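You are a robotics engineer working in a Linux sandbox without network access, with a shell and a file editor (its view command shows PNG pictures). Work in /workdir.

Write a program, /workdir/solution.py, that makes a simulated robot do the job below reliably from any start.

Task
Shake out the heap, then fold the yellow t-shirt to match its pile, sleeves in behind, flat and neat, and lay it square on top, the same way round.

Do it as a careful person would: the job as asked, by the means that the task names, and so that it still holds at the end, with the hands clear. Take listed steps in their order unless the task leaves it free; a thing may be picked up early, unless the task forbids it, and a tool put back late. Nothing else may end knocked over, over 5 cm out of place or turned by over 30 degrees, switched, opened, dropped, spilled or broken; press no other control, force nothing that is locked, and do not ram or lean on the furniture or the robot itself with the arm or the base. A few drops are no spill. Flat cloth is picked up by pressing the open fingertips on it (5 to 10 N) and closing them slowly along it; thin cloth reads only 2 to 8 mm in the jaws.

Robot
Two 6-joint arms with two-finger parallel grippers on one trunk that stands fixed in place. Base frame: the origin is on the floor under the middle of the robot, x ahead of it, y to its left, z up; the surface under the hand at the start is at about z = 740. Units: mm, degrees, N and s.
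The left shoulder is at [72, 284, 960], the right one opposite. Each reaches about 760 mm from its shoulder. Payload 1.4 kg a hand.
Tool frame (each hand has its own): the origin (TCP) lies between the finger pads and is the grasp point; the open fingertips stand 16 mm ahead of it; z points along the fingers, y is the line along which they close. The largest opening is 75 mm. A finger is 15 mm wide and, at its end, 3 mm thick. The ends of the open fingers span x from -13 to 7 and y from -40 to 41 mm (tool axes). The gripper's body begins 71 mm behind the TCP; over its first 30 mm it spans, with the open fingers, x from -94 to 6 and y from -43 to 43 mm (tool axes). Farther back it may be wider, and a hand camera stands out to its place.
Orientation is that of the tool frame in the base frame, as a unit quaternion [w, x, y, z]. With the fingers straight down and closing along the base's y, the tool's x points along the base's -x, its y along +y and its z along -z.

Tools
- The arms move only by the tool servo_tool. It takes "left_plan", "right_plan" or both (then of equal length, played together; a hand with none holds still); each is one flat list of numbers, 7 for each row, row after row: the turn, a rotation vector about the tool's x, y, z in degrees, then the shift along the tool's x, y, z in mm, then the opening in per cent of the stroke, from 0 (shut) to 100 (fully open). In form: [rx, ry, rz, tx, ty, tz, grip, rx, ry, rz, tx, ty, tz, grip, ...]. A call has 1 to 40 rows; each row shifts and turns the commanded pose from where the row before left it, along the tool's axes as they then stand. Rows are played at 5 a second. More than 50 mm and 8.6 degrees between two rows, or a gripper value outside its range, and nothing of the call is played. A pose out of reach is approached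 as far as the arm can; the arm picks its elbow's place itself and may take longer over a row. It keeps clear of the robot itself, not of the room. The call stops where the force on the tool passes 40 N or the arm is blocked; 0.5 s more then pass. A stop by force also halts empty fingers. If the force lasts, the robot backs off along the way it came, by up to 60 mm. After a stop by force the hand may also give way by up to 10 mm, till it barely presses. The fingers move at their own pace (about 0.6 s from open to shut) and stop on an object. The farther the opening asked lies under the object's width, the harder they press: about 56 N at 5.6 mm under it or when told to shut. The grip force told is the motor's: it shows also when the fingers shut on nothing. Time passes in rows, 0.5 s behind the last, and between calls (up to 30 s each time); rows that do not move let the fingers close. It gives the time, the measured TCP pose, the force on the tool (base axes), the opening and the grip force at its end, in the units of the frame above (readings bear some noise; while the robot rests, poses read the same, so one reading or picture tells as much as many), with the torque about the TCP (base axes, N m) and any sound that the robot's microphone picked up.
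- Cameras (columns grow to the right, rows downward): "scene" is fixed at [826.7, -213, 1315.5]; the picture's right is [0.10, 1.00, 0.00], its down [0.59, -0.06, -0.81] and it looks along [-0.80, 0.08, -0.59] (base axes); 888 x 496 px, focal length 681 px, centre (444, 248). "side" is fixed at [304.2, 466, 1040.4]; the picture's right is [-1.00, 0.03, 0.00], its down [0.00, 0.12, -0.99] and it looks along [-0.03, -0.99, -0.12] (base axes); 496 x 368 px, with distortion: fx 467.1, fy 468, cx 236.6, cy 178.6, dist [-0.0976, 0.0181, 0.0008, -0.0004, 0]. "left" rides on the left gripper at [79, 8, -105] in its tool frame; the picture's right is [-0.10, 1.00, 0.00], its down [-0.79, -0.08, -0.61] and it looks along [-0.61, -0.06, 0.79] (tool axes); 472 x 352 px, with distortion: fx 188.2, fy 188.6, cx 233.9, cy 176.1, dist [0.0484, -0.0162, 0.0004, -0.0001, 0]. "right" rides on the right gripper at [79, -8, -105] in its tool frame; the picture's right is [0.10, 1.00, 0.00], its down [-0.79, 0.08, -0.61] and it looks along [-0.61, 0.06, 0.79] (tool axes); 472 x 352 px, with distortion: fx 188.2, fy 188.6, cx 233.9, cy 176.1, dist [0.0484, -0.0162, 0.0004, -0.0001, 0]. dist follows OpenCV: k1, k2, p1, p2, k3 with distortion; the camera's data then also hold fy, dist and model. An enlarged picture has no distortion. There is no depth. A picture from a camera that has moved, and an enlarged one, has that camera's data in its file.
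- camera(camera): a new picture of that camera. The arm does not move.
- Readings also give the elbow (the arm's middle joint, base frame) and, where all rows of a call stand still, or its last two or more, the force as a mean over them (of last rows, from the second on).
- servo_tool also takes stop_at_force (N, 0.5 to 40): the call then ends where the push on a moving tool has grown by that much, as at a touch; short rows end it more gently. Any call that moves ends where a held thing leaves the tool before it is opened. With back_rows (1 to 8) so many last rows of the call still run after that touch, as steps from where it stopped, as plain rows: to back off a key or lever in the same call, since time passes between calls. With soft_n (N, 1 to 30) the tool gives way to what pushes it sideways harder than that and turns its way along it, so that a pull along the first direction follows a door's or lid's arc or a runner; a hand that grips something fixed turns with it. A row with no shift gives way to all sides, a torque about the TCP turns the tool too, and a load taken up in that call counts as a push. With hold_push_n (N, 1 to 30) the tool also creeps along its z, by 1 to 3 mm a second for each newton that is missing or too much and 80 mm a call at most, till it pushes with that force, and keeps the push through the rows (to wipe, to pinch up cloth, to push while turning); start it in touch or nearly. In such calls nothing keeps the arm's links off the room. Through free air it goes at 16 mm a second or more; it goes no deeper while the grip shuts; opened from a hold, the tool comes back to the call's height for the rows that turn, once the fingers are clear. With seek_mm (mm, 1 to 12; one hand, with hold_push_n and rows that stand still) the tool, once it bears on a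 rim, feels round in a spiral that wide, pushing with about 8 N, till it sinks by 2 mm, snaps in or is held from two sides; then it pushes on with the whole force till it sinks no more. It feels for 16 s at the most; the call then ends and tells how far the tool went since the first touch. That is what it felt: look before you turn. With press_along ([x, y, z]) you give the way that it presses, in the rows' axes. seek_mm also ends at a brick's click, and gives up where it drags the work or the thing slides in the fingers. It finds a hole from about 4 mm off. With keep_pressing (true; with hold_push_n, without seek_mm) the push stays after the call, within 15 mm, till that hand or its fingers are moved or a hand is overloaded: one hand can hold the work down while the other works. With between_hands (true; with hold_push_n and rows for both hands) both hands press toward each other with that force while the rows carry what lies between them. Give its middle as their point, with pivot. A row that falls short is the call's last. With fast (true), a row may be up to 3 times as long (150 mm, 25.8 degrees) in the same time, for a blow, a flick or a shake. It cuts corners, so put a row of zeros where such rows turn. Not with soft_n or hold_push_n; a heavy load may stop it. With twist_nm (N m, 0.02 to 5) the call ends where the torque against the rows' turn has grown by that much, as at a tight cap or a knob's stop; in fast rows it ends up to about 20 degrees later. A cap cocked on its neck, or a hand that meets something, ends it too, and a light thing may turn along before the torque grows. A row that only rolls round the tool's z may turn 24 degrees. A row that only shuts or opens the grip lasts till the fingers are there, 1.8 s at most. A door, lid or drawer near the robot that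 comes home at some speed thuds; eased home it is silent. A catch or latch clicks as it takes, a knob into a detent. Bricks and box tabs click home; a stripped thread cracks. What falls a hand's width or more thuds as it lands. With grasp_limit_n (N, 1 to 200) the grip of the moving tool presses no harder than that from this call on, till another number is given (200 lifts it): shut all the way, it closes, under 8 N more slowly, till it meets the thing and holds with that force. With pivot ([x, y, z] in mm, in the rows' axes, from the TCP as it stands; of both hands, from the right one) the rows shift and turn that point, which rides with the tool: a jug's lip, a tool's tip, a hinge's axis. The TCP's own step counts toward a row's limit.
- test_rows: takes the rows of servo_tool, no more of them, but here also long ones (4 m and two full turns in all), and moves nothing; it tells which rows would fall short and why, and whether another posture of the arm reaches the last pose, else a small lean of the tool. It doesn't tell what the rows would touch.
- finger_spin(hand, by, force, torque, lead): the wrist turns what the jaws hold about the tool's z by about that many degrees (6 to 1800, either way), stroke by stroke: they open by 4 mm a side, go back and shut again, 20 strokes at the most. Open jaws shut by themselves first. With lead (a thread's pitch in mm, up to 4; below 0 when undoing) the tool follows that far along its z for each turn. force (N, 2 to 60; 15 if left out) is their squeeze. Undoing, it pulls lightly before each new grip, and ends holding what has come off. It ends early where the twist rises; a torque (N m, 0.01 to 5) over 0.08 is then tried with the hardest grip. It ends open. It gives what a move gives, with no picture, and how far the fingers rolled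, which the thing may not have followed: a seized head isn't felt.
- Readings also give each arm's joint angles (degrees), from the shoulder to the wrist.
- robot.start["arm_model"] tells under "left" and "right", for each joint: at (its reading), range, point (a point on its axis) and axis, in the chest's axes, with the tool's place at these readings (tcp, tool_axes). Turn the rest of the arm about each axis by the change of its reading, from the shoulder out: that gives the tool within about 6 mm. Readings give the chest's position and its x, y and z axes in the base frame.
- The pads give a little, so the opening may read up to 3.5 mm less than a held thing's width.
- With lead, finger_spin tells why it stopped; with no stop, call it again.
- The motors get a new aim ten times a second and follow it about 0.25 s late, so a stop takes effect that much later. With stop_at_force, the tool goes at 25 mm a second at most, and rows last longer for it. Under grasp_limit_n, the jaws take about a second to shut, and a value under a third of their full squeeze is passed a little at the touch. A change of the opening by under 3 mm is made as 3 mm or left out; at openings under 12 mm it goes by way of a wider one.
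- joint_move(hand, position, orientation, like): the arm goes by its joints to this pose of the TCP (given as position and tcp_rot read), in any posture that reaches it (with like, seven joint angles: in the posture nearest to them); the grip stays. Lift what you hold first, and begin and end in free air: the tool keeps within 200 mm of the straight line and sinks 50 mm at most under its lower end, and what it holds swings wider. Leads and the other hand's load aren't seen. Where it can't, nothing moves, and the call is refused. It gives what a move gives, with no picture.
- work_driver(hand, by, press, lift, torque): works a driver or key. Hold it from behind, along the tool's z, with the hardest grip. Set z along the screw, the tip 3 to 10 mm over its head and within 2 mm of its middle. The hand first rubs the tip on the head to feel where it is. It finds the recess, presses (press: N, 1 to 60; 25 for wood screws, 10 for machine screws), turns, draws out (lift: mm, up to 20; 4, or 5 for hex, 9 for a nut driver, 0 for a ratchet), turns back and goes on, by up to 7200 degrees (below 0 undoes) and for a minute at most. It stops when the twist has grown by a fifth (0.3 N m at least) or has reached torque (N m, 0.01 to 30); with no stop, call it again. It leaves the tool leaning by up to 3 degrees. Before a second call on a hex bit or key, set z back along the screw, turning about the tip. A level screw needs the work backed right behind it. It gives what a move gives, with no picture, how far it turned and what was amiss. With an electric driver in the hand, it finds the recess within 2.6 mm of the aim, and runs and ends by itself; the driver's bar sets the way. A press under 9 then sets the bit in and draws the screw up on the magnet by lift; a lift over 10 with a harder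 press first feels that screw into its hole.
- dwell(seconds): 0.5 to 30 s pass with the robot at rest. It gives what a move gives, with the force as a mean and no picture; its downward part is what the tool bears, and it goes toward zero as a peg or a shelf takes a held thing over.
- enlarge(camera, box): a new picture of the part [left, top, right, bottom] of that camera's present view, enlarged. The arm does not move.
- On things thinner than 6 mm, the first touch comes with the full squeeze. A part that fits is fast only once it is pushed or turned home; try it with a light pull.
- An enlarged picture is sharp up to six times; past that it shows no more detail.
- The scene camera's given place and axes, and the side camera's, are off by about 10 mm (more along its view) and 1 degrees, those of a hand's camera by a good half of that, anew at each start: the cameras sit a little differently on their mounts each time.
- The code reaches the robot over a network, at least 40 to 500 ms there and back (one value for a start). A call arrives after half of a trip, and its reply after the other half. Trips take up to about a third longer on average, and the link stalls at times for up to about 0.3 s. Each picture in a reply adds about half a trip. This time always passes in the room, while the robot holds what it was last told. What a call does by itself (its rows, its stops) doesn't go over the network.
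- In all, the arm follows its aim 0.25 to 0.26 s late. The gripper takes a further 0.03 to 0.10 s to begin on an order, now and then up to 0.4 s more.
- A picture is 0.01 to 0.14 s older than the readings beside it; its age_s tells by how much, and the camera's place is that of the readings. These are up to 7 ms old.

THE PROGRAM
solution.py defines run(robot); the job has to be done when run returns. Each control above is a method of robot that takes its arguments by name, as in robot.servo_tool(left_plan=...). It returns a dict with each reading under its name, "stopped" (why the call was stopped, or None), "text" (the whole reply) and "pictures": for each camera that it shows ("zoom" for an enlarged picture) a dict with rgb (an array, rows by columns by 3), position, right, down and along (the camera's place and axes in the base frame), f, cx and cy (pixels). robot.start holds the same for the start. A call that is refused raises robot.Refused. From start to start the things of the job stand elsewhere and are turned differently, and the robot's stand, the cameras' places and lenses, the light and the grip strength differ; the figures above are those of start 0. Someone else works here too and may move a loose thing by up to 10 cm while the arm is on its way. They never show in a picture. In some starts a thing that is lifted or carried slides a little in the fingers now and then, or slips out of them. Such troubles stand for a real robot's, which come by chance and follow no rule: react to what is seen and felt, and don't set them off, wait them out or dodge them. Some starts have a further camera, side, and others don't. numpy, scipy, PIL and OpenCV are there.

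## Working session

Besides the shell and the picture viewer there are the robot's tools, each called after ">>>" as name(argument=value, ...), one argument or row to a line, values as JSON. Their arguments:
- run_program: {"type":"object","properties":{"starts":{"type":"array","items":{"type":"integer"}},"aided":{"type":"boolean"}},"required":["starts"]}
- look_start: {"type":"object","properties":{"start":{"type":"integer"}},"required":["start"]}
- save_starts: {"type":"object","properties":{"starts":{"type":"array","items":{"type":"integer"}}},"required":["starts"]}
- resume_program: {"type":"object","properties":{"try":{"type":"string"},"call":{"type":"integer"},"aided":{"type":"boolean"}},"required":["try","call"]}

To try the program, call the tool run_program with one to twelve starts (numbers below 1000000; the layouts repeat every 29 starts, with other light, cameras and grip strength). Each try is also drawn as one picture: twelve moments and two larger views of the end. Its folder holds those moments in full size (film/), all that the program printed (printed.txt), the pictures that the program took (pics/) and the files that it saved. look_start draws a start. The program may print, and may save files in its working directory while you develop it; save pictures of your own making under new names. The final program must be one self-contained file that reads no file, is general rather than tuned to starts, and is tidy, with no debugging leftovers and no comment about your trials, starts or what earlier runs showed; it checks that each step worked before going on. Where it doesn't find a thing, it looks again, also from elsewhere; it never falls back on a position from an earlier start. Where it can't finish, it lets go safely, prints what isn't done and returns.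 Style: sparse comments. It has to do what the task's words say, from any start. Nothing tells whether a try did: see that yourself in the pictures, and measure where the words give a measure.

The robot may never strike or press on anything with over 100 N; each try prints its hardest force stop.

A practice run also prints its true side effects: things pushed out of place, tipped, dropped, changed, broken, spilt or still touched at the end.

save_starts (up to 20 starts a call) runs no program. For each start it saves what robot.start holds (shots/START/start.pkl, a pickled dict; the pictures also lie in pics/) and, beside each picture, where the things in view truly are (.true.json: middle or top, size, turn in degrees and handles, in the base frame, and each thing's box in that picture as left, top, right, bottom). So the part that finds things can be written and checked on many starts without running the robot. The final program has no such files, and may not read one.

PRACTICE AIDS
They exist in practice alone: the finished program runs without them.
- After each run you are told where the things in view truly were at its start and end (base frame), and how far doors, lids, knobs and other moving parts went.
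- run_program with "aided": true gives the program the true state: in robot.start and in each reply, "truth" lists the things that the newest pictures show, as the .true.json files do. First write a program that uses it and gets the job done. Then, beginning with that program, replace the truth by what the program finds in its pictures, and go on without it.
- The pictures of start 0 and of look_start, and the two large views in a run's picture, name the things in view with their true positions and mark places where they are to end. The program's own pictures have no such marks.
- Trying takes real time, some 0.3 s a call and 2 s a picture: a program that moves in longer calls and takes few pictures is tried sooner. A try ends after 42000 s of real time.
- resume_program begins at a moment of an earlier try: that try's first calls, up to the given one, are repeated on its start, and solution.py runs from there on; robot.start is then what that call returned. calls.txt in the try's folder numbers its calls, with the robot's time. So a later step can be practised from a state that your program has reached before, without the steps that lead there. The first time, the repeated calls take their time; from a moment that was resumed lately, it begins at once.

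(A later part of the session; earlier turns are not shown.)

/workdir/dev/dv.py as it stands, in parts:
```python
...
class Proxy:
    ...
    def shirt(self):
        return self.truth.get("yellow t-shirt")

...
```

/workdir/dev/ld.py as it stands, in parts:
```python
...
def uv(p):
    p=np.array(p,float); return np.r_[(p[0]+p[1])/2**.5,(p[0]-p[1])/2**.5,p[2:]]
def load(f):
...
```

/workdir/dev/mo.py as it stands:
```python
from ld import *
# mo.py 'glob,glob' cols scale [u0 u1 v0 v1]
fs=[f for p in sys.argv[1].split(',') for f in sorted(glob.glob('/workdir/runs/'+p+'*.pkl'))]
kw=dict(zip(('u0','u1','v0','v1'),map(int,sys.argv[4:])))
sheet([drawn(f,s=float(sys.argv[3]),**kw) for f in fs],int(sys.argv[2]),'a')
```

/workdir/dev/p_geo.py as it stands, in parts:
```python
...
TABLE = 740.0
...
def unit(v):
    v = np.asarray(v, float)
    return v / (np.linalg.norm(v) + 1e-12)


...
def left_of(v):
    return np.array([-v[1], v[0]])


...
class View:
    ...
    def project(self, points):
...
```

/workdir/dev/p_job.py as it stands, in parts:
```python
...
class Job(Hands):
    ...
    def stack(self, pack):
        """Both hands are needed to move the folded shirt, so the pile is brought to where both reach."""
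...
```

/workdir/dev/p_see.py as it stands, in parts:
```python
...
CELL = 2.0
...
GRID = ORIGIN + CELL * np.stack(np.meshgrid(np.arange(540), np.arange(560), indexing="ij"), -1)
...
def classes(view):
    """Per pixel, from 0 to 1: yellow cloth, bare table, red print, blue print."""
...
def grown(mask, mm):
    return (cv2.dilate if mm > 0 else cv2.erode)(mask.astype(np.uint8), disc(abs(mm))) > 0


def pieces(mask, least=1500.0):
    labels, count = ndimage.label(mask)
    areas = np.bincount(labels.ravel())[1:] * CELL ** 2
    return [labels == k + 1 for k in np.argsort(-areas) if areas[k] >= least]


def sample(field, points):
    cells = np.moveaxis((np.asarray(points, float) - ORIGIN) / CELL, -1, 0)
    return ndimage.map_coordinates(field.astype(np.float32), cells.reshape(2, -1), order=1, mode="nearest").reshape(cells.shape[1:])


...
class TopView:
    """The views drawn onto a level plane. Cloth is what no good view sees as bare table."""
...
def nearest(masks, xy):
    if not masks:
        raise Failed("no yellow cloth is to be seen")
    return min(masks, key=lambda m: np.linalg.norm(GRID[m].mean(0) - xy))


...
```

View /workdir/v/a.jpg

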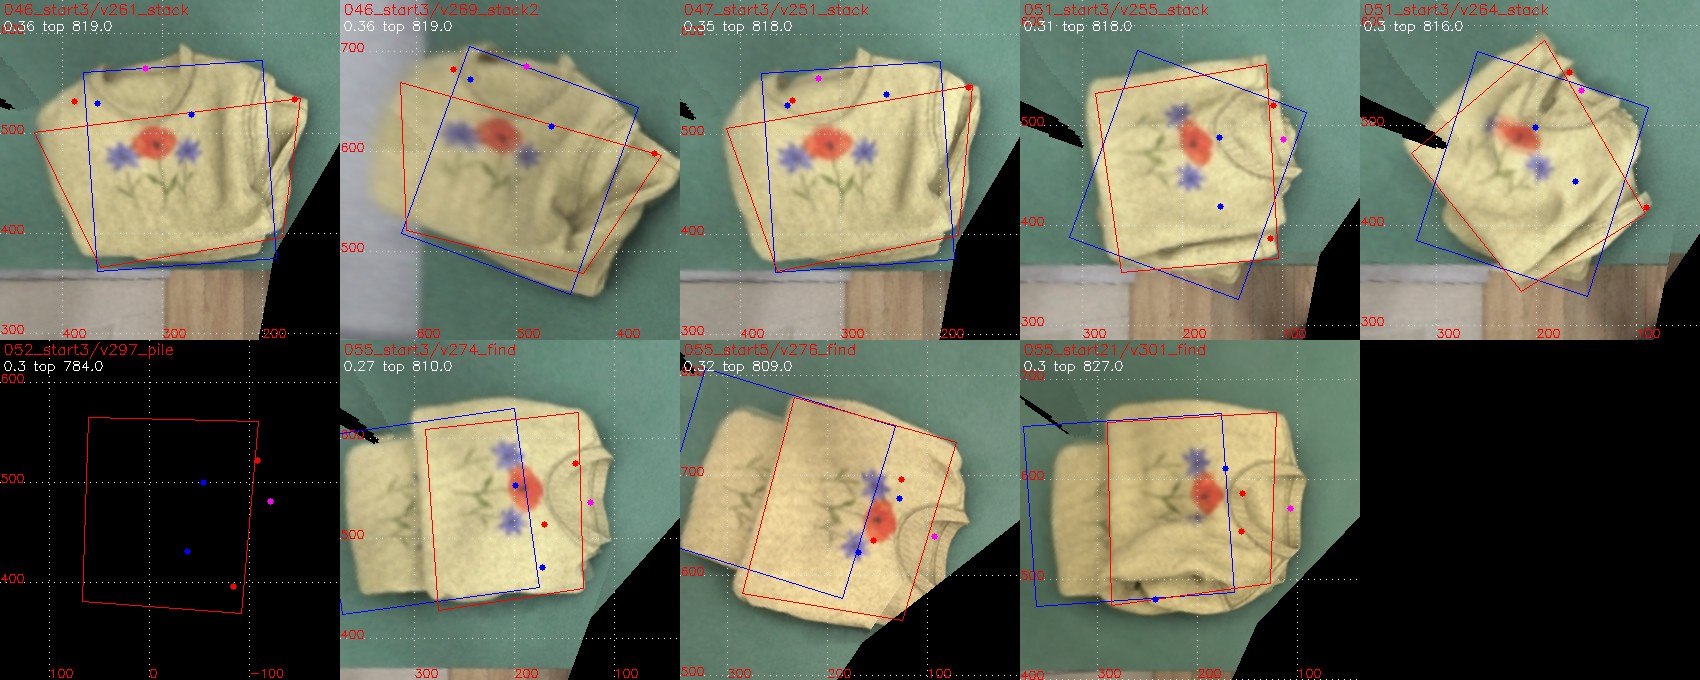

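```bash
cd /workdir/dev; grep -n "def draw_onto" -A22 ../runs/051_start3/solution.py | cut -c1-190; cut -c1-170 ../runs/051_start3/log.txt | head -30; grep -n "PILE" ../runs/050_start3/log.txt | tail -2; grep -n "def lay_onto" -A22 ../runs/047_start3/solution.py | cut -c1-190
```

```text
994:    def draw_onto(self, pack, pile):
995-        """Takes the folded shirt by the ends of its fold and draws it up over the pile's collar edge, low so that it stays shut."""
996-        near = pack.across * np.sign(pack.across @ -self.into)
997-        out = {"left": near, "right": -near}
998-        self.pinch(10, **{h: Grip(extreme(self.cloth, out[h] - pack.collar, 30) - 4 * out[h], 0.15 * out[h] - pack.collar, 20) for h in BASE})
999-        local = {h: np.array([pack.across, pack.collar]) @ (self.position(h)[:2] - self.shift[h] + 5 * out[h] - pack.middle) for h in BASE}
1000-        self.note("held at", local["left"], local["right"])
1001-        rows, travel = [], np.linalg.norm(pile.middle - pack.middle)
1002-        for short, height in ((travel - 12, 10), (215, 45), (150, 58), (80, 48), (30, 30), (-4, 14)):
1003-            box = pack.between(pile, min(1.0, (travel - short) / (travel - 100)))
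1004-            box.middle = box.middle + (short - (box.middle - pile.middle) @ pile.collar) * pile.collar
1005-            rows.append(self.pair({h: at(box.place(*local[h]) + self.shift[h], self.level + height) for h in BASE}, pack.turn_to(box)))
1006-        self.go(speed=20, **self.both(rows))
1007-        self.note("laid", *BASE)
1008-        held = self.holding(*BASE)
1009-        self.let_go(**{h: unit(0.4 * out[h] - pile.collar) for h in BASE})
1010-        self.clear_left()
1011-        return held
1012-
1013-    def slide(self, start, goal, turn, height=4.0, extra=3.0):
1014-        """Presses the open fingertips on cloth and slides it over the table, turning it."""
1015-        closings = np.arange(0, 360, 5.0)
1016-        steps = [self.level_poses("right", at(start + (goal - start) * k, height), closings + turn * k) for k in np.linspace(0, 1, 7)]
    aim left [-0.  2.] 0.97 [ 3. -1.  9.]
    aim right [ 6. -2.] 0.98 [ 3. -3.  6.]
pressed  #246 t=303.3 l uv [ 64. 401. 750.] err [-0. 12. 25.] F [ 2. -2.  9.] open 43.7 st [ 33.  -1. -15.]
pressed  #246 t=303.3 r uv [ 58. 555. 747.] err [-0.  3. 15.] F [-1. -0.  5.] open 35.9 st [-17.   8.  46.]
closed   #247 t=304.8 l uv [ 36. 408. 749.] err [-4. 24. 27.] F [ 0. -0.  5.] open 8.1 st [ 33.  -1. -15.]
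closed   #247 t=304.8 r uv [ 49. 547. 747.] err [ 7. -3. 18.] F [-0.  0.  8.] open 4.4 st [-17.   8.  46.]
pinched  #248 t=305.7 l uv [ 42. 400. 760.] err [1. 1. 1.] F [-0.  1. -0.] open 7.8 st [ 33.  -1. -15.]
pinched  #248 t=305.7 r uv [ 45. 545. 753.] err [ 2. -6. -4.] F [ 0.  0. -0.] open 4.4 st [-17.   8.  46.]
    held at [-76. -64.] [ 72. -67.]
laid     #249 t=309.8 l uv [252. 372. 798.] err [-3.  5.  3.] F [0. 1. 1.] open 7.8 st [42.  0. -2.]
laid     #249 t=309.8 r uv [274. 520. 801.] err [-6. -1.  6.] F [-3. -2.  1.] open 4.4 st [ 6.  9. 62.]
   PILE [([194.0, 450.0, 770.0], -155.0, 0), ([196.0, 439.0, 750.0], -155.0, 0)]
== stack #255 t=317 top 818.0 open 0.31
== stack #255 [193. 456.] theta 171 [213. 198.] fill 0.91
pressed  #257 t=320.4 r uv [193. 455. 788.] err [ 7. -1. 11.] F [-1. -1.  4.] open 75.1 st [ 0. -0. 32.]
slid     #259 t=324.3 r uv [197. 454. 787.] err [-11.   1.  11.] F [-3. -2.  4.] open 74.7 st [  0.  -0. -35.]
   PILE [([204.0, 451.0, 770.0], -153.0, 0), ([205.0, 441.0, 750.0], -153.0, 0)]
== stack #264 t=329 top 816.0 open 0.3
== stack #264 [206. 462.] theta 132 [215. 199.] fill 0.87
13:   PILE [([194.0, 450.0, 770.0], -155.0, 0), ([196.0, 439.0, 750.0], -155.0, 0)]
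16:   PILE [([194.0, 450.0, 770.0], -155.0, 0), ([196.0, 439.0, 750.0], -155.0, 0)]
985:    def lay_onto(self, pack, pile):
986-        """Lifts the folded shirt by the ends of its fold until it hangs, and lays it on the pile from the far edge to the near one."""
987-        out = {"left": pack.across, "right": -pack.across}
988-        self.pinch(10, **{h: Grip(extreme(self.cloth, out[h] - pack.collar, 30) - 4 * out[h], 0.15 * out[h] - pack.collar, 20) for h in BASE})
989-        local = {h: np.array([pack.across, pack.collar]) @ (self.position(h)[:2] - self.shift[h] + 9 * out[h] - pack.middle) for h in BASE}
990-        length = pack.size[1] / 2 - np.mean([local[h][1] for h in BASE])
991-        self.note("held at", local["left"], local["right"])
992-        arc = [(length * (1 - (1 - k ** 1.6) ** (1 / 1.6)), length * k) for k in (0.3, 0.6, 0.85, 1)]
993-
994-        def row(box, ahead, height):
995-            return self.pair({h: at(box.place(*local[h] + [0, ahead]) + self.shift[h], height) for h in BASE}, pack.turn_to(box))
996-
997-        top = length + self.level + 15
998-        rows = [row(pack, 0.1 * length, 0.5 * length), row(pack.between(pile, 0.12), 0.4 * length, length), row(pack.between(pile, 0.45), 0.75 * length, top),
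999-                row(pack.between(pile, 0.8), length, top), row(pile, length + 5, top - 5), row(pile, 0.75 * length, top - 40),
1000-                row(pile, 0.35 * length, self.level + 0.6 * length), row(pile, 0.08 * length, self.level + 0.28 * length), row(pile, -4, self.level + 14)]
1001-        self.go(speed=SPEED, turn=24, **self.both(rows))
1002-        self.note("laid", *BASE)
1003-        held = self.holding(*BASE)
1004-        self.let_go(**{h: unit(0.6 * side * pile.across - pile.collar) for h, side in zip(BASE, (1, -1))})
1005-        self.clear_left()
1006-        return held
1007-
```

```bash
cd /workdir/dev; cat > pst.py <<'E'
import re,glob,sys,numpy as np
# pst.py 'glob' : pinch statistics; prints the failures
tot={};
for f in sorted(glob.glob('/workdir/runs/'+sys.argv[1]+'/log.txt')):
    last={}
    for l in open(f):
        m=re.match(r'(pressed|closed|pinched) +#(\d+) t=\S+ (\w) uv \[(.*?)\] err \[(.*?)\] F \[(.*?)\] open (\S+) st \[(.*?)\]',l)
        if not m: continue
        k,n,h,p,e,F,o,st=m.groups(); A=lambda s:np.array(s.split(),float).astype(int)
        last[h,k]=(A(p),A(e),A(F),float(o),A(st))
        if k=='pinched':
            P,C=last[h,'pressed'],last[h,'closed']; plain=abs(P[3]-30)<.5
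            ok=float(o)>=1.5; t=tot.setdefault((h,'plain' if plain else 'scoop'),[0,0]); t[0]+=ok; t[1]+=1
            if not ok or (len(sys.argv)>2 and h==sys.argv[2]): print(f.split('/')[3],n,h,'at',P[0],'err',P[1],'F',P[2][2],'open',P[3],'st',P[4],'moved',C[0]-P[0],'->',C[3],o)
print(tot)
E
python3 pst.py '05[35]_*'
```

```text
053_start0 90 l at [159 381 747] err [ 1 10 23] F 9 open 34.8 st [ 22  -2 -20] moved [-4  1 -3] -> 0.0 0.0
053_start0 223 r at [234 537 747] err [ 7  3 18] F 5 open 33.9 st [-1 31 86] moved [-9 -8 -2] -> 0.0 0.0
053_start2 108 l at [187 483 749] err [ 2 14 26] F 8 open 36.4 st [ 44 -10  -3] moved [-2  1 -2] -> 0.0 0.0
053_start2 108 r at [152 753 755] err [ 6 10 31] F 5 open 32.4 st [  20  -33 -108] moved [-11  -5  -5] -> 1.2 1.2
053_start2 125 l at [190 488 749] err [ 2 15 27] F 6 open 34.8 st [ 44 -11  -2] moved [ 0  0 -2] -> 0.0 0.0
053_start2 125 r at [146 747 750] err [ 0 10 26] F 7 open 35.2 st [  19  -29 -108] moved [-10  -6  -5] -> 0.0 0.0
053_start2 131 l at [187 482 748] err [-6 13 25] F 8 open 34.8 st [44 -8  0] moved [ 1  2 -1] -> 0.0 0.0
053_start2 148 l at [209 499 749] err [ 1 14 27] F 6 open 32.4 st [ 48 -12  -1] moved [-1  1 -2] -> 0.0 0.0
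053_start2 153 l at [203 493 748] err [ 0 14 25] F 8 open 32.8 st [48 -9  1] moved [ 1  2 -1] -> 0.0 0.0
053_start2 158 l at [195 493 747] err [-1 13 24] F 7 open 32.8 st [48 -6  3] moved [-6  0  0] -> 0.0 0.0
053_start2 175 l at [211 503 749] err [ 1 15 27] F 5 open 34.8 st [ 49 -12  -1] moved [-1 -1 -2] -> 0.0 0.0
053_start2 180 l at [205 500 748] err [ 0 13 26] F 7 open 34.8 st [48 -9  1] moved [ 1  1 -2] -> 0.0 0.0
053_start2 185 l at [198 496 747] err [-2 12 25] F 5 open 34.8 st [48 -7  3] moved [-6  0  0] -> 0.0 0.0
053_start2 202 l at [211 502 749] err [ 0 14 27] F 6 open 34.8 st [ 49 -12  -1] moved [ 0  1 -2] -> 0.0 0.0
053_start2 207 l at [205 502 748] err [-4 13 26] F 8 open 34.8 st [48 -9  1] moved [ 1  0 -1] -> 0.0 0.0
053_start2 212 l at [199 500 747] err [ 0 12 25] F 6 open 34.8 st [48 -7  3] moved [-3  1  0] -> 0.0 0.0
053_start2 229 l at [215 505 749] err [ 3 15 27] F 6 open 35.2 st [ 49 -11  -2] moved [-2  0 -2] -> 0.0 0.0
053_start2 234 l at [208 503 748] err [-2 14 26] F 6 open 34.8 st [48 -8  0] moved [ 1  1 -1] -> 0.0 0.0
053_start2 239 l at [201 502 747] err [-3 12 25] F 6 open 34.8 st [48 -6  2] moved [-2  1  0] -> 0.0 0.0
053_start21 97 l at [ 98 444 752] err [-2 13 29] F 8 open 37.1 st [ 37   1 -17] moved [-2  2 -3] -> 1.4 1.4
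053_start3 181 r at [269 542 747] err [ 9  0 20] F 4 open 35.5 st [ 7 33 97] moved [-6 -7 -2] -> 1.5 1.1
053_start5 109 l at [137 536 750] err [-2 12 28] F 4 open 35.4 st [ 60   3 -12] moved [-14  -2  -2] -> 0.0 0.0
053_start5 114 l at [130 529 750] err [-4 15 29] F 1 open 35.0 st [60  5 -9] moved [-8 -3 -2] -> 0.0 0.0
053_start5 119 l at [123 529 749] err [-2 16 27] F 4 open 35.0 st [60  8 -7] moved [-12  -4  -1] -> 0.0 0.0
053_start5 136 l at [142 533 751] err [ 0 11 28] F 4 open 37.1 st [ 64   4 -12] moved [-18  -1  -3] -> 0.0 0.0
053_start5 141 l at [137 530 751] err [-5 15 29] F 1 open 37.1 st [64  6 -9] moved [-7 -4 -3] -> 0.0 0.0
053_start5 146 l at [129 529 749] err [-2 15 27] F 2 open 37.1 st [64  8 -6] moved [-11  -3  -1] -> 0.0 0.0
053_start5 163 l at [145 538 751] err [-4 15 29] F 2 open 37.2 st [ 64   3 -12] moved [-7 -3 -3] -> 0.0 0.0
053_start5 168 l at [139 535 750] err [-2 15 28] F 3 open 36.9 st [64  5 -9] moved [-14  -3  -2] -> 0.0 0.0
053_start5 173 l at [133 535 749] err [-5 12 26] F 4 open 37.1 st [64  7 -6] moved [-12   0  -1] -> 0.0 0.0
053_start5 202 l at [188 500 750] err [ 2 15 28] F 6 open 38.9 st [ 49  -1 -11] moved [-18  -2  -4] -> 0.0 0.0
053_start5 207 l at [182 498 749] err [-6 13 27] F 8 open 38.9 st [48  1 -9] moved [-6  0 -2] -> 0.0 0.0
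053_start5 212 l at [176 496 747] err [ 0 13 25] F 6 open 38.9 st [48  4 -6] moved [-12   0   0] -> 0.0 0.0
053_start5 229 l at [194 506 749] err [ 3 16 28] F 7 open 35.0 st [ 49  -3 -10] moved [-9 -2 -3] -> 0.0 0.0
053_start5 234 l at [186 503 748] err [ 0 13 27] F 6 open 34.9 st [48  0 -7] moved [-7 -1 -2] -> 0.0 0.0
053_start5 239 l at [180 500 747] err [ 1 14 25] F 6 open 35.0 st [49  3 -5] moved [-6 -1  0] -> 0.0 0.0
053_start6 97 l at [122 415 749] err [-2 10 26] F 9 open 37.0 st [ 29   0 -20] moved [ 0  0 -2] -> 0.0 0.0
053_start6 102 l at [117 418 748] err [-7  9 25] F 9 open 37.0 st [ 28   4 -18] moved [ 4 -1 -1] -> 0.0 0.0
055_start2 92 r at [174 730 748] err [ 7 14 25] F 8 open 32.8 st [ 23  26 -46] moved [  3 -11  -1] -> 0.0 0.0
055_start21 97 l at [ 72 456 753] err [-7 23 34] F 6 open 29.9 st [36  0  0] moved [-9 -2  0] -> 0.0 0.0
055_start6 207 l at [263 438 747] err [ 3 10 24] F 9 open 39.8 st [ 29   0 -17] moved [-23  13   1] -> 0.0 0.0
{('l', 'plain'): [41, 42], ('r', 'plain'): [17, 17], ('l', 'scoop'): [15, 50], ('r', 'scoop'): [72, 77]}
```

```bash
cd /workdir/dev; cat p_see.py
```

```text
# ---------------------------------------------------------------- seeing

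CELL = 2.0
ORIGIN = np.array([-40.0, -880.0])
GRID = ORIGIN + CELL * np.stack(np.meshgrid(np.arange(540), np.arange(560), indexing="ij"), -1)


def chroma(rgb):
    logs = np.log(cv2.GaussianBlur(rgb.astype(np.float32), (0, 0), 0.8) + 4)
    return logs[..., :2] - logs[..., 1:]


def table_colour(views, clear):
    tints = np.vstack([chroma(v.rgb)[clear][::7] for v in views])
    colour = np.median(tints[tints[:, 0] < np.percentile(tints[:, 0], 20)], axis=0)
    for _ in range(4):
        colour = tints[np.linalg.norm(tints - colour, axis=1) < 0.06].mean(0)
    return colour


def classes(view):
    """Per pixel, from 0 to 1: yellow cloth, bare table, red print, blue print."""
    a, b = np.moveaxis(chroma(view.rgb) - view.colour, -1, 0)
    soft = lambda x: np.clip(0.5 + x / 0.08, 0, 1)
    yellow = soft(np.minimum.reduce([a - 0.19, b - 0.05, 0.32 + 0.6 * b - a]))
    table = soft(np.minimum(0.15 - a, b + 0.12))
    return np.dstack([yellow, table, soft(a - 0.62 - 0.7 * np.maximum(b, 0)), soft(np.minimum(-0.27 - b, 0.45 - a))]).astype(np.float32)


def disc(mm):
    size = 2 * int(mm / CELL) + 1
    return cv2.getStructuringElement(cv2.MORPH_ELLIPSE, (size, size))


def grown(mask, mm):
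    return (cv2.dilate if mm > 0 else cv2.erode)(mask.astype(np.uint8), disc(abs(mm))) > 0


def pieces(mask, least=1500.0):
    labels, count = ndimage.label(mask)
    areas = np.bincount(labels.ravel())[1:] * CELL ** 2
    return [labels == k + 1 for k in np.argsort(-areas) if areas[k] >= least]


def sample(field, points):
    cells = np.moveaxis((np.asarray(points, float) - ORIGIN) / CELL, -1, 0)
    return ndimage.map_coordinates(field.astype(np.float32), cells.reshape(2, -1), order=1, mode="nearest").reshape(cells.shape[1:])


def outline(mask):
    contours, _ = cv2.findContours(mask.astype(np.uint8), cv2.RETR_EXTERNAL, cv2.CHAIN_APPROX_NONE)
    return ORIGIN + CELL * max(contours, key=len)[:, 0, ::-1]


def inside(polygon):
    cells = ((np.asarray(polygon) - ORIGIN) / CELL)[:, ::-1]
    return cv2.fillPoly(np.zeros(GRID.shape[:2], np.uint8), [np.round(cells * 8).astype(np.int32)], 1, shift=3) > 0


class TopView:
    """The views drawn onto a level plane. Cloth is what no good view sees as bare table."""

    def __init__(self, views, height=3.0):
        plane = np.dstack([GRID, np.full(GRID.shape[:2], TABLE + height)]).astype(np.float32)
        layers, steep = [], []
        for v in views:
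            u, w = np.moveaxis(v.project(plane).astype(np.float32), -1, 0)
            layers.append(cv2.remap(np.dstack([classes(v), v.rgb]), u, w, cv2.INTER_LINEAR))
            ray = plane - v.p
            span = np.linalg.norm(ray, axis=-1)
            steep.append(cv2.remap(v.clear.astype(np.uint8), u, w, cv2.INTER_NEAREST) * (ray[..., 2] / span) ** 2 * 400 / span)
        layers, steep = np.array(layers), np.array(steep, np.float32)
        weight = (steep / (steep.max(0) + 1e-6)) ** 8
        blend = np.einsum("vij,vijc->ijc", weight, layers) / (weight.sum(0)[..., None] + 1e-6)
        self.quality = steep.max(0)
        self.rgb = blend[..., 4:]
        good = steep > 0.3 * self.quality
        self.table = np.max(layers[..., 1] * good, axis=0) > 0.5
        self.surely_table = np.sum((layers[..., 1] > 0.5) * good, axis=0) > 0.8 * good.sum(0)
        self.yellow, self.red, self.blue = (blend[..., k] > 0.5 for k in (0, 2, 3))
        body = grown(grown((self.yellow | self.blue | self.red) & ~self.table, -3), 3)
        self.cloth = ndimage.binary_fill_holes(grown(grown(body, 6), -6)) & ~self.table


def misplacement(view, mask, xy, height=3.0):
    """How far the mapped cloth near xy lies from where a close view shows it, and how well the two then agree."""
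    reach, search = 28, 11
    i, j = np.round((xy - ORIGIN) / CELL).astype(int)
    patch = ORIGIN + CELL * (np.stack(np.mgrid[-reach:reach + 1, -reach:reach + 1], -1) + [i, j])
    u, w = np.moveaxis(view.project(np.dstack([patch, np.full(patch.shape[:2], TABLE + height)])).astype(np.float32), -1, 0)
    kinds = classes(view)
    lit = view.rgb.max(2) > 0.25 * np.percentile(view.rgb, 90)
    seen = cv2.remap((kinds[..., 0] - kinds[..., 1]) * lit, u, w, cv2.INTER_LINEAR)
    size = reach + search
    mapped = np.pad(mask, size)[i:i + 2 * size + 1, j:j + 2 * size + 1].astype(np.float32) * 2 - 1
    score = cv2.matchTemplate(mapped, seen, cv2.TM_CCORR) / (np.abs(seen).sum() + 50)
    shifts = -CELL * np.stack(np.mgrid[-search:search + 1, -search:search + 1], -1)
    best = np.unravel_index(np.argmax(score - (shifts ** 2).sum(-1) * 1e-4), score.shape)
    return shifts[best], score[best]


def extreme(points, direction, depth=23.0):
    """The middle of the cloth that lies farthest along a direction."""
    reach = points @ unit(direction)
    tip = points[reach.argmax()]
    return points[(reach > reach.max() - depth) & (np.linalg.norm(points - tip, axis=1) < 100)].mean(0)


def distances(mask):
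    """Signed distance to the mask's edge, positive outside."""
    inner, outer = (cv2.distanceTransform(m.astype(np.uint8), cv2.DIST_L2, 5) for m in (mask, ~mask))
    return CELL * np.where(mask, 0.5 - inner, outer - 0.5)


# Half the outline of a flat t-shirt: across from its middle, and down from beside the neck.
HALF = np.array([(0, 15), (30, 12), (48, 0), (125, 38), (230, 100), (174, 168), (141, 152), (140, 390), (0, 390)], float)
EDGES = ("neck", "neck", "shoulder", "sleeve", "sleeve", "sleeve", "side", "hem")
HEM = HALF[7]
TRACE = [(name, sign, p * [sign, 1]) for sign in (1, -1) for name, a, b in zip(EDGES, HALF, HALF[1:])
         for p in np.linspace(a, b, int(np.linalg.norm(b - a) / 12) + 1, endpoint=False)]
PART, SIDE, POINTS = (np.array(column) for column in zip(*TRACE))


class Shape:
    """A flat t-shirt's place on the table."""

    def __init__(self, neck, down):
        self.neck, self.down, self.across = np.asarray(neck, float), unit(down), left_of(unit(down))

    def place(self, points):
        return self.neck + np.asarray(points, float) @ [self.across, self.down]

    def local(self, points):
        return (points - self.neck) @ np.transpose([self.across, self.down])

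    def misfit(self, points):
        return np.minimum(np.abs(self.off[points]), 20).sum() / max(1, points.sum())

    def area(self):
        return inside(self.place(np.vstack([HALF, HALF[::-1] * [-1, 1]])))


def fit_shirt(mask, axis):
    """The flat t-shirt, lying roughly along that heading, whose outline follows the mask best."""
    field, middle = distances(mask), np.array([0.0, 190.0])
    weight = np.where(PART == "sleeve", 0.5, 1.0)
    centres = GRID[mask].mean(0) + np.mgrid[-72:73:12, -72:73:12].reshape(2, -1).T

    def cost(centres, angle, limit):
        shape = Shape((0, 0), toward(angle))
        off = np.abs(sample(field, centres[:, None] + shape.place(POINTS - middle)))
        return np.minimum(off, limit) @ weight / weight.sum()

    angles = axis + np.r_[-36:37:6, 144:217:6]
    coarse = np.array([cost(centres, angle, 30) for angle in angles])
    starts = np.argsort(coarse.min(1))[:6]
    best = min((minimize(lambda x: cost(x[None, :2], x[2], 20)[0], x, method="Nelder-Mead",
                         options=dict(initial_simplex=x + np.vstack([np.zeros(3), np.diag([6, 6, 3])]), xatol=0.3, fatol=0.02))
                for x in (np.r_[centres[coarse[k].argmin()], angles[k]] for k in starts)), key=lambda r: r.fun)
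    shape = Shape(best.x[:2] - toward(best.x[2]) * middle[1], toward(best.x[2]))
    shape.off = sample(field, shape.place(POINTS))
    return shape


def refit(shape, mask, side):
    """The shape followed by the neck, the hem and the side that still lies open."""
    field, points = distances(mask), POINTS[(POINTS[:, 0] * side > -45)]
    moved = lambda x: Shape(shape.neck + x[:2], toward(heading(shape.down) + x[2]))
    best = minimize(lambda x: np.minimum(np.abs(sample(field, moved(x).place(points))), 20).mean(), np.zeros(3), method="Nelder-Mead",
                    options=dict(initial_simplex=np.vstack([np.zeros(3), np.diag([8, 8, 3])]), xatol=0.3, fatol=0.02))
    return moved(best.x)


def front_edge(surface):
    """The table's edge that faces the robot, as a unit normal into the table and its distance."""
    rim = outline(surface)
    best = 0
    for angle in np.arange(-80, 80, 0.5):
        into = toward(angle)
        facing = rim[(sample(surface, rim + 25 * into) > 0.5) & (sample(surface, rim - 25 * into) < 0.5)]
        counts = np.convolve(np.histogram(facing @ into, np.arange(150, 600, 2))[0], np.ones(4), "same")
        if counts.max() > best:
            best, points = counts.max(), facing[np.abs(facing @ into - 150 - 2 * counts.argmax()) < 6]
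    normal = np.linalg.svd(points - points.mean(0), full_matrices=False)[2][1]
    normal *= np.sign(normal @ points[0])
    return np.r_[normal, np.mean(points @ normal)]


class Box:
    """A folded shirt's outline: its middle, the way its collar points, its width and its length."""

    def __init__(self, mask, collar):
        rim = outline(mask)
        angle = cv2.minAreaRect(rim.astype(np.float32))[2]
        self.collar = toward(heading(collar) + wrap(angle - heading(collar), 90))
        self.across = left_of(self.collar)
        low, high = np.percentile(rim @ np.transpose([self.across, self.collar]), [6, 94], axis=0)
        self.middle = (low + high) / 2 @ [self.across, self.collar]
        self.size = high - low
        self.fill = mask.sum() * CELL ** 2 / np.prod(self.size)

    def place(self, across, along):
        return self.middle + across * self.across + along * self.collar

    def moved(self, middle, turn):
        box = copy.copy(self)
        box.middle, box.collar = middle, toward(heading(self.collar) + turn)
        box.across = left_of(box.collar)
        return box

    def turn_to(self, other):
        return wrap(heading(other.collar) - heading(self.collar))

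    def between(self, other, k):
        return self.moved(self.middle + k * (other.middle - self.middle), k * self.turn_to(other))


def nearest(masks, xy):
    if not masks:
        raise Failed("no yellow cloth is to be seen")
    return min(masks, key=lambda m: np.linalg.norm(GRID[m].mean(0) - xy))


def measure(views, near, height, collar=None):
    """The outline of a flat stack of cloth: what covers both the table and the plane of its top."""
    low, top = TopView(views, 0.2 * height), TopView(views, 0.8 * height)
    mask = nearest(pieces(grown(grown(low.cloth & top.cloth, -8), 8), 12000), near)
    red, blue = (GRID[layer & mask] for layer in (top.red, top.blue))
    if collar is None:
        if min(len(red), len(blue)) < 30:
            raise Failed("the print on the pile is not to be seen")
        collar = left_of(np.linalg.svd(blue - blue.mean(0), full_matrices=False)[2][0])
        collar *= np.sign(collar @ (red.mean(0) - blue.mean(0)))
    box = Box(mask, collar)
    box.mask, box.red = mask, red
    return box
```

```bash
cd /workdir/dev; sed -n 1,135p p_rig.py
```

```text
# ---------------------------------------------------------------- moving

BULK = np.array([[82.0, 0, -121], [9, -30, -87], [9, 30, -87], [-80, -30, -90], [-80, 30, -90]])
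LEANS = np.array([1.5 * k * sign for k in range(70) for sign in (1, -1)])
CLEARANCE, BEAM = 125.0, 175.0


def reachable(hand, p, R, front=None):
    """Whether the arm takes these poses with its camera and body clear of the table and of the beam that bears the arms."""
    parts = np.asarray(p)[..., None, :] + BULK @ np.swapaxes(R, -1, -2)
    clear = parts[..., 2] > min(TABLE, np.min(p[..., 2])) + 18
    if front is not None:
        clear |= parts[..., :2] @ front[:2] < front[2] - 35
    clear &= (parts[..., 0] > BEAM) | (parts[..., 2] > 930)
    return (slack(hand, p, R) >= 3) & clear.all(-1)


def lean_for(hand, p, stance, front):
    """The stance, leaning as nearly as it does, in which the arm reaches p; None if there is none."""
    side, roll = np.clip(stance[1:], [-75, -108], [75, 108])
    leans = np.clip(stance[0] + LEANS, -50, 100)
    good = reachable(hand, p, axes_of(hand, p, (leans, side, roll)), front)
    return np.array([leans[good.argmax()], side, roll]) if good.any() else None


def within_reach(hand, p, stance, front):
    """The nearest pose that the arm reaches: first by leaning the tool, then by falling short."""
    p = np.array(p, float)
    for _ in range(80):
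        found = lean_for(hand, p, stance, front)
        if found is not None:
            return p, found
        out = p - BASE[hand]
        p = p - 4 * unit(out) * np.sign(np.linalg.norm(out) - 400)
    raise Failed("a pose lies out of reach")


def skeleton(hand, p, R):
    q = inverse(hand, p, R)[0]
    M = rot(UP, q[0])
    joints = [BASE[hand] - 70 * UP, BASE[hand] + 20 * M[:, 0]]
    for angle, link in zip(q[1:4], LINKS):
        M = M @ rot(Y, angle)
        joints.append(joints[-1] + M @ link)
    joints = np.array(joints + [p + R @ part for part in ([-41, 0, -106], [3, 0, -46], [-41, 0, -106], [58, 0, -121])])
    return np.linspace(joints[:-1], joints[1:], 8).reshape(-1, 3)


def gap(poses):
    left, right = (skeleton(h, *poses[h]) for h in BASE)
    return np.linalg.norm(left[:, None] - right, axis=2).min()


def polar(hand, head, radius, z):
    return np.r_[BASE[hand][:2] + radius * toward(head), z]


class Rig:
    def __init__(self, robot):
        self.robot, self.last = robot, robot.start
        self.cal = {h: Calibration(h) for h in BASE}
        self.front = None
        self.command = {h: self.reading(h) for h in BASE}
        self.grip = {h: min(100.0, robot.start[h + "_opening"] / 0.75) for h in BASE}

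    def reading(self, hand):
        w, x, y, z = self.last[hand + "_tcp_rot"]
        R = Rotation.from_quat([x, y, z, w]).as_matrix()
        return self.last[hand + "_position"] + R @ TCP_TO_TIP, R

    def position(self, hand):
        return self.cal[hand].true_pose(*self.reading(hand))[0]

    def target(self, hand):
        p, R = self.cal[hand].true_pose(*self.command[hand])
        return p, stance_of(hand, p, R)

    def force(self, hand):
        return np.array(self.last[hand + "_ft_force"], float)

    def opening(self, hand):
        return self.last[hand + "_opening"]

    def plan(self, paths, speed, turn):
        """Poses row by row. A path's points are (position, stance, grip); None keeps the one before."""
        now = {h: np.r_[(*self.target(h), self.grip[h])] for h in paths}
        rows = {h: [] for h in paths}
        for points in zip(*paths.values()):
            ends = {}
            for h, (p, stance, grip, *_) in zip(paths, points):
                p, stance = within_reach(h, now[h][:3] if p is None else p, now[h][3:6] if stance is None else stance, self.front)
                ends[h] = np.r_[p, stance, now[h][6] if grip is None else grip]
            count = max([1, *points[0][3:]] + [np.linalg.norm((ends[h] - now[h])[:3]) / speed for h in paths]
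                        + [(np.linalg.norm((ends[h] - now[h])[3:6])) / turn for h in paths])
            for h in paths:
                for k in np.linspace(0, 1, int(np.ceil(count - 0.05)) + 1)[1:]:
                    state = now[h] + k * (ends[h] - now[h])
                    p, stance = within_reach(h, state[:3], state[3:6], self.front)
                    rows[h].append((*self.cal[h].read_pose(p, axes_of(h, p, stance)), state[6]))
            now = ends
        return rows

    def rows(self, paths, speed, turn):
        """The servo rows of each hand, and the commanded pose after each row."""
        rows, poses = {h: [] for h in paths}, {h: [self.command[h]] for h in paths}
        for step in zip(*self.plan(paths, speed, turn).values()):
            now = {**self.command, **{h: pose[:2] for h, pose in zip(paths, step)}}
            if gap(now) < min(CLEARANCE, gap(self.command) - 5):
                raise Stopped("the arms would come too close")
            turns = {h: rotvec(poses[h][-1][1].T @ now[h][1]) for h in paths}
            shifts = {h: now[h][0] - poses[h][-1][0] for h in paths}
            parts = 1 + int(max(max(np.linalg.norm(turns[h]) / 25, np.linalg.norm(shifts[h]) / 140) for h in paths))
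            for h, (_, _, grip) in zip(paths, step):
                for _ in range(parts):
                    p, R = poses[h][-1]
                    spin, shift = turns[h] / parts, shifts[h] / parts
                    rows[h].append([*spin, *(R.T @ shift + TCP_TO_TIP - turned(spin) @ TCP_TO_TIP), grip])
                    poses[h].append((p + shift, R @ turned(spin)))
        return rows, poses

    def possible(self, **paths):
        try:
            rows, _ = self.rows(paths, 110.0, 24.0)
            reply = self.robot.test_rows(**{h + "_plan": np.ravel(r[:40]).tolist() for h, r in rows.items()})
        except (Failed, self.robot.Refused):
            return False
        return "fall short" not in reply["text"]

    def go(self, speed=60.0, turn=12.0, **paths):
        """Moves one or both hands; raises Stopped if the motion is cut short."""
        rows, poses = self.rows(paths, speed, turn)
        for first in range(0, len(next(iter(rows.values()))), 40):
            part = {h: np.array(r[first:first + 40]) for h, r in rows.items()}
```

```bash
cd /workdir/dev; sed -n 135,177p p_rig.py; python3 mo.py '055_start3/v172,055_start5/v182,055_start6/v201,055_start21/v215,042_start3/v183,045_start3/v184' 3 0.75 -120 340 360 700
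```

```text
            part = {h: np.array(r[first:first + 40]) for h, r in rows.items()}
            every = np.vstack(list(part.values()))
            fast = np.linalg.norm(every[:, :3], axis=1).max() > 8.5 or np.linalg.norm(every[:, 3:6], axis=1).max() > 49
            self.last = self.robot.servo_tool(fast=bool(fast), **{h + "_plan": r.ravel().tolist() for h, r in part.items()})
            short = re.search(r"out of reach, approached as far as the arm can: row (\d+)", self.last["text"])
            for h, r in part.items():
                done = min(int(short.group(1)), len(r)) if short else len(r)
                self.command[h], self.grip[h] = poses[h][first + done], r[done - 1, 6]
                if self.last["stopped"]:
                    self.command[h] = self.reading(h)
                    self.grip[h] = 0.0 if self.opening(h) < 12 else min(100.0, self.opening(h) / 0.75)
            if short or self.last["stopped"]:
                raise Stopped(self.last["stopped"] or "a pose was out of reach")

    def view(self, hand):
        return self.cal[hand].correct(View(self.robot.camera(camera=hand)["pictures"][hand], hand))

    def look(self, hand, p, stance):
        self.go(**{hand: [(p, stance, 100), (None, None, None)]})
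        return self.view(hand)

    def park(self, hand):
        self.go(**{hand: [(PARKED[hand], (10, 0, 0), 100)]})

    def calibrate(self):
        self.park("left")
        views = [self.look("right", polar("right", *pose[:3]), pose[3:]) for pose in SURVEY["right"]]
        self.park("right")
        views += [self.look("left", polar("left", *pose[:3]), pose[3:]) for pose in SURVEY["left"]]
        self.park("left")
        self.fit = calibrate(self.cal, views)
        return views


PARKED = {"left": np.array([330.0, 200.0, 985.0]), "right": np.array([280.0, -400.0, 995.0])}
# heading, radius, height; lean, side lean, roll
SURVEY = {
    "right": [(-30, 230, 985, 0, 0, 0), (-25, 330, 995, 5, 15, -50), (-22, 465, 955, 10, 20, -95), (-8, 545, 935, 25, 0, -60),
              (5, 570, 965, 35, -15, 0), (22, 485, 985, 22, -15, 50), (25, 365, 995, 10, -25, 95), (10, 265, 1025, 10, 0, 45),
              (0, 310, 1125, 32, 0, 0), (15, 175, 965, 15, 20, -20), (-15, 205, 925, 10, -20, 25), (0, 325, 925, -15, 0, 0)],
    "left": [(-45, 385, 985, 15, 0, 0), (-42, 525, 965, 25, -20, 60), (-48, 590, 965, 35, -10, 100), (-55, 610, 950, 40, 10, 10),
             (-62, 550, 975, 28, 20, -50), (-62, 445, 1035, 25, 10, -95), (-55, 410, 1115, 38, -15, -20), (-52, 485, 895, 15, 0, 25)],
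}
```

View /workdir/v/a.jpg

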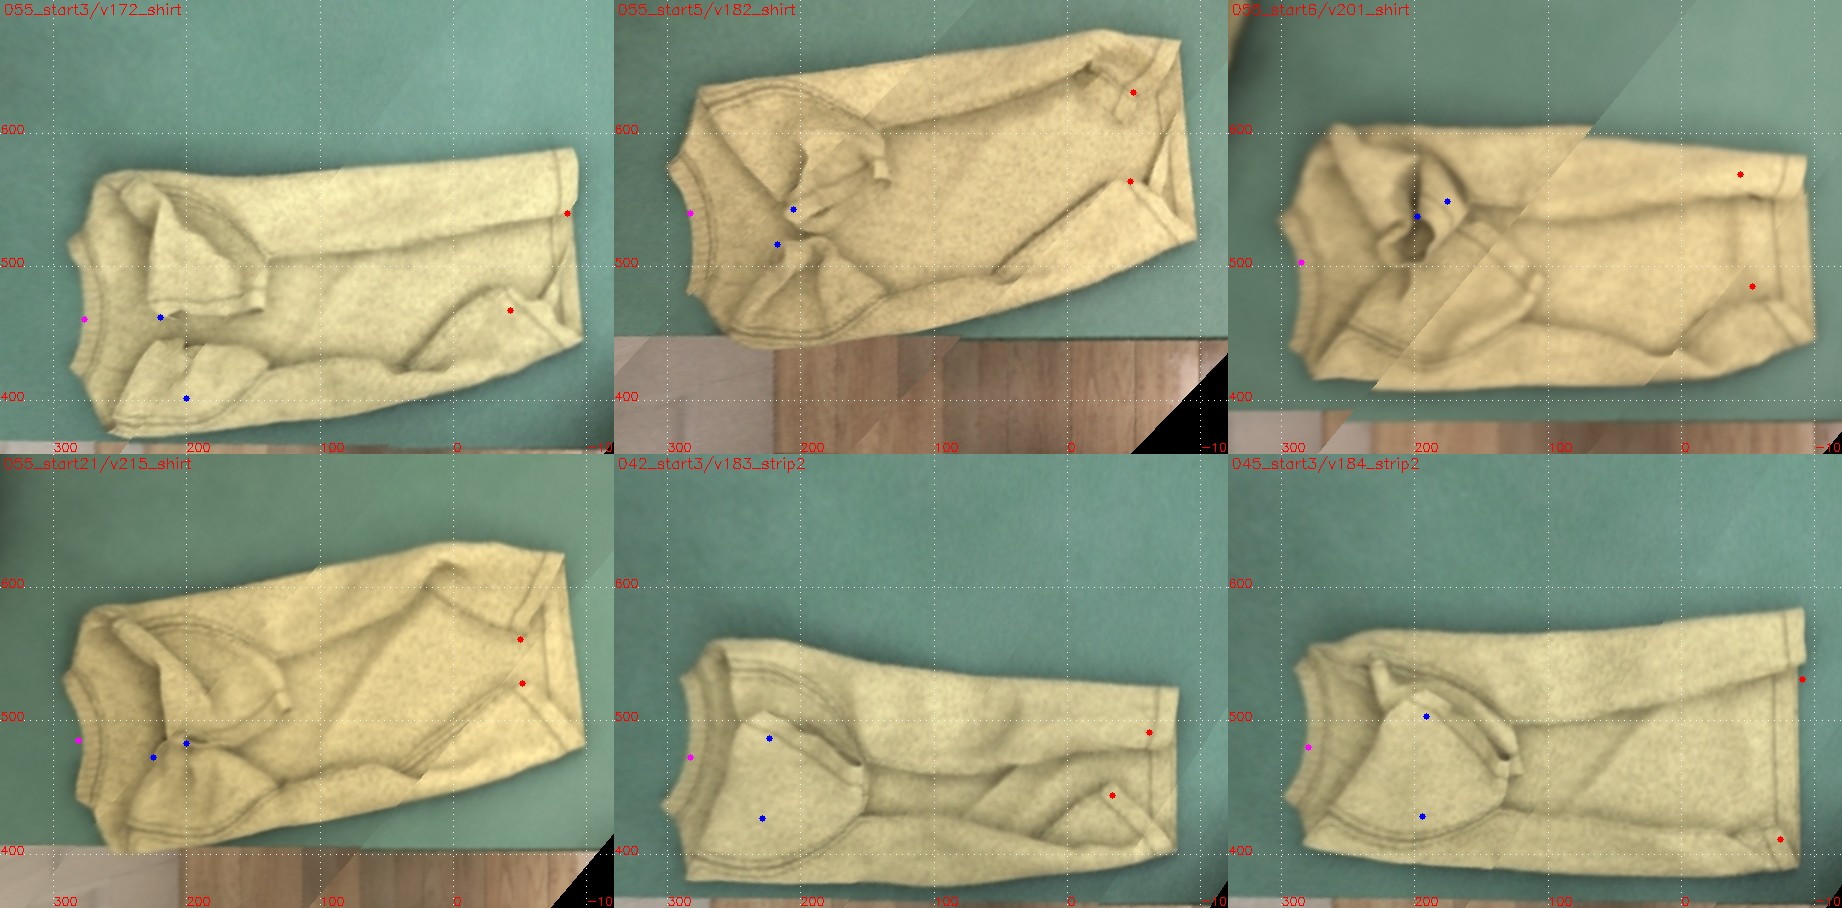

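```bash
cd /workdir/dev; sed -n '/^class View/,/^class Calibration/p' p_geo.py | head -50; cat > t_reg.py <<'E'
from ld import *
def flat(v,xy,height,r):
    patch=xy+CELL*np.stack(np.mgrid[-r:r+1,-r:r+1],-1)
    P=np.dstack([patch,np.full(patch.shape[:2],TABLE+height)])
    u,w=np.moveaxis(v.project(P).astype(np.float32),-1,0)
    k=classes(v); ray=P-v.p
    ok=cv2.remap(v.clear.astype(np.uint8),u,w,cv2.INTER_NEAREST)*(np.linalg.norm(ray[...,:2],axis=-1)<1.1*-ray[...,2])
    return cv2.remap(k[...,1],u,w,cv2.INTER_LINEAR),ok.astype(np.float32),patch
def register(V,xy,near):
    S=10; out=[np.zeros(2)]
    L=[flat(v,xy,3,150) for v in V]
    nr=sample(near,L[0][2])
    for (a,wa,_),(b,wb,_) in zip(L,L[1:]):
        w=(cv2.erode(wa,np.ones((2*S+1,2*S+1)))*wb*nr)[S:-S,S:-S]
        c=cv2.matchTemplate(a,b[S:-S,S:-S],cv2.TM_SQDIFF,mask=w)
        sh=CELL*np.stack(np.mgrid[-S:S+1,-S:S+1],-1)
        best=np.unravel_index(np.argmin(c+.1*(sh**2).sum(-1)),c.shape)
        out.append(out[-1]+sh[best])
    return np.array(out)-np.mean(out,0)
def meas(V,t):
    top=TopView(V,4); m=nearest(pieces(top.cloth,9000),np.array(t['centre'][:2]))
    a,b=np.array(t['own_corners'])[:2,:2]; x=unit(b-a); x*=np.sign(uv(x)[1]); y=left_of(x); y*=np.sign(y@(np.array(t['centre'][:2])-a))
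    P=(GRID[m]-(a+b)/2)@np.array([x,y]).T
    band=P[(P[:,1]>20)&(P[:,1]<90)]; mid=P[abs(P[:,0])<80]
    ext=lambda q,k,s:np.median([ (s*q[abs(q[:,1-k]-l)<2,k]).max() for l in np.linspace(q[:,1-k].min()+3,q[:,1-k].max()-3,9)])
    return m,np.array([ext(band,0,-1),ext(band,0,1),ext(band,0,-1)+ext(band,0,1),ext(mid,1,-1)]).round(),np.linalg.norm(a-b)
for f in sorted(glob.glob('../runs/05[35]*/v*shirt.pkl')):
    d=load(f); t=d['truth']['yellow t-shirt']; V=d['views']
    a,b=np.array(t['own_corners'])[:2]
    if np.linalg.norm(a-b)<265 or max(a[2],b[2])>747: continue
    m,w0,dist=meas(V,t)
    sh=register(V,np.array(t['centre'][:2]),grown(m,30))
    for v,s in zip(V,sh): v.p=v.p+np.r_[s,0]
    print(f[8:-10],round(dist),w0,'->',meas(V,t)[1],[uv(s).round().astype(int).tolist() for s in sh])
E
python3 t_reg.py
```

```text
class View:
    def __init__(self, picture, hand):
        self.hand = hand
        self.rgb = np.ascontiguousarray(picture["rgb"])
        self.K = np.array([[picture["f"], 0, picture["cx"]], [0, picture.get("fy", picture["f"]), picture["cy"]], [0, 0, 1.0]])
        self.dist = np.zeros(5) if picture.get("dist") is None else np.asarray(picture["dist"], float)
        self.p = np.asarray(picture["position"], float)
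        self.R = orthonormal(np.column_stack([picture["right"], picture["down"], picture["along"]]))
        place, axes = nominal_mount(hand)
        tool = self.R @ axes.T
        self.q = inverse(hand, self.p - tool @ place, tool)[0]

    def project(self, points):
        c = (np.asarray(points, float) - self.p) @ self.R
        z = np.maximum(c[..., 2], 1e-6)
        x, y = c[..., 0] / z, c[..., 1] / z
        r2 = x * x + y * y
        k1, k2, p1, p2 = self.dist[:4]
        s = 1 + k1 * r2 + k2 * r2 * r2
        u = self.K[0, 0] * (x * s + 2 * p1 * x * y + p2 * (r2 + 2 * x * x)) + self.K[0, 2]
        v = self.K[1, 1] * (y * s + p1 * (r2 + 2 * y * y) + 2 * p2 * x * y) + self.K[1, 2]
        return np.where((r2 < 2.6)[..., None], np.stack([u, v], -1), -1000.0)

    def bearings(self, pixels):
        xy = cv2.undistortPoints(np.asarray(pixels, float).reshape(-1, 1, 2), self.K, self.dist).reshape(-1, 2)
        b = np.column_stack([xy, np.ones(len(xy))])
        return b / np.linalg.norm(b, axis=1, keepdims=True)

    def on_plane(self, pixels, height=0.0):
        rays = self.bearings(pixels) @ self.R.T if len(pixels) else np.zeros((0, 3))
        return self.p[:2] + rays[:, :2] * ((TABLE + height - self.p[2]) / np.minimum(rays[:, 2:], -1e-3))


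class Calibration:
055_start2/v114 269 [152. 141. 293.  48.] -> [152. 141. 293.  46.] [[3, 1], [3, 1], [-7, -3]]
055_start9/v114 274 [148. 140. 288.  16.] -> [150. 138. 288.  16.] [[-1, 3], [0, -1], [1, -2]]
```

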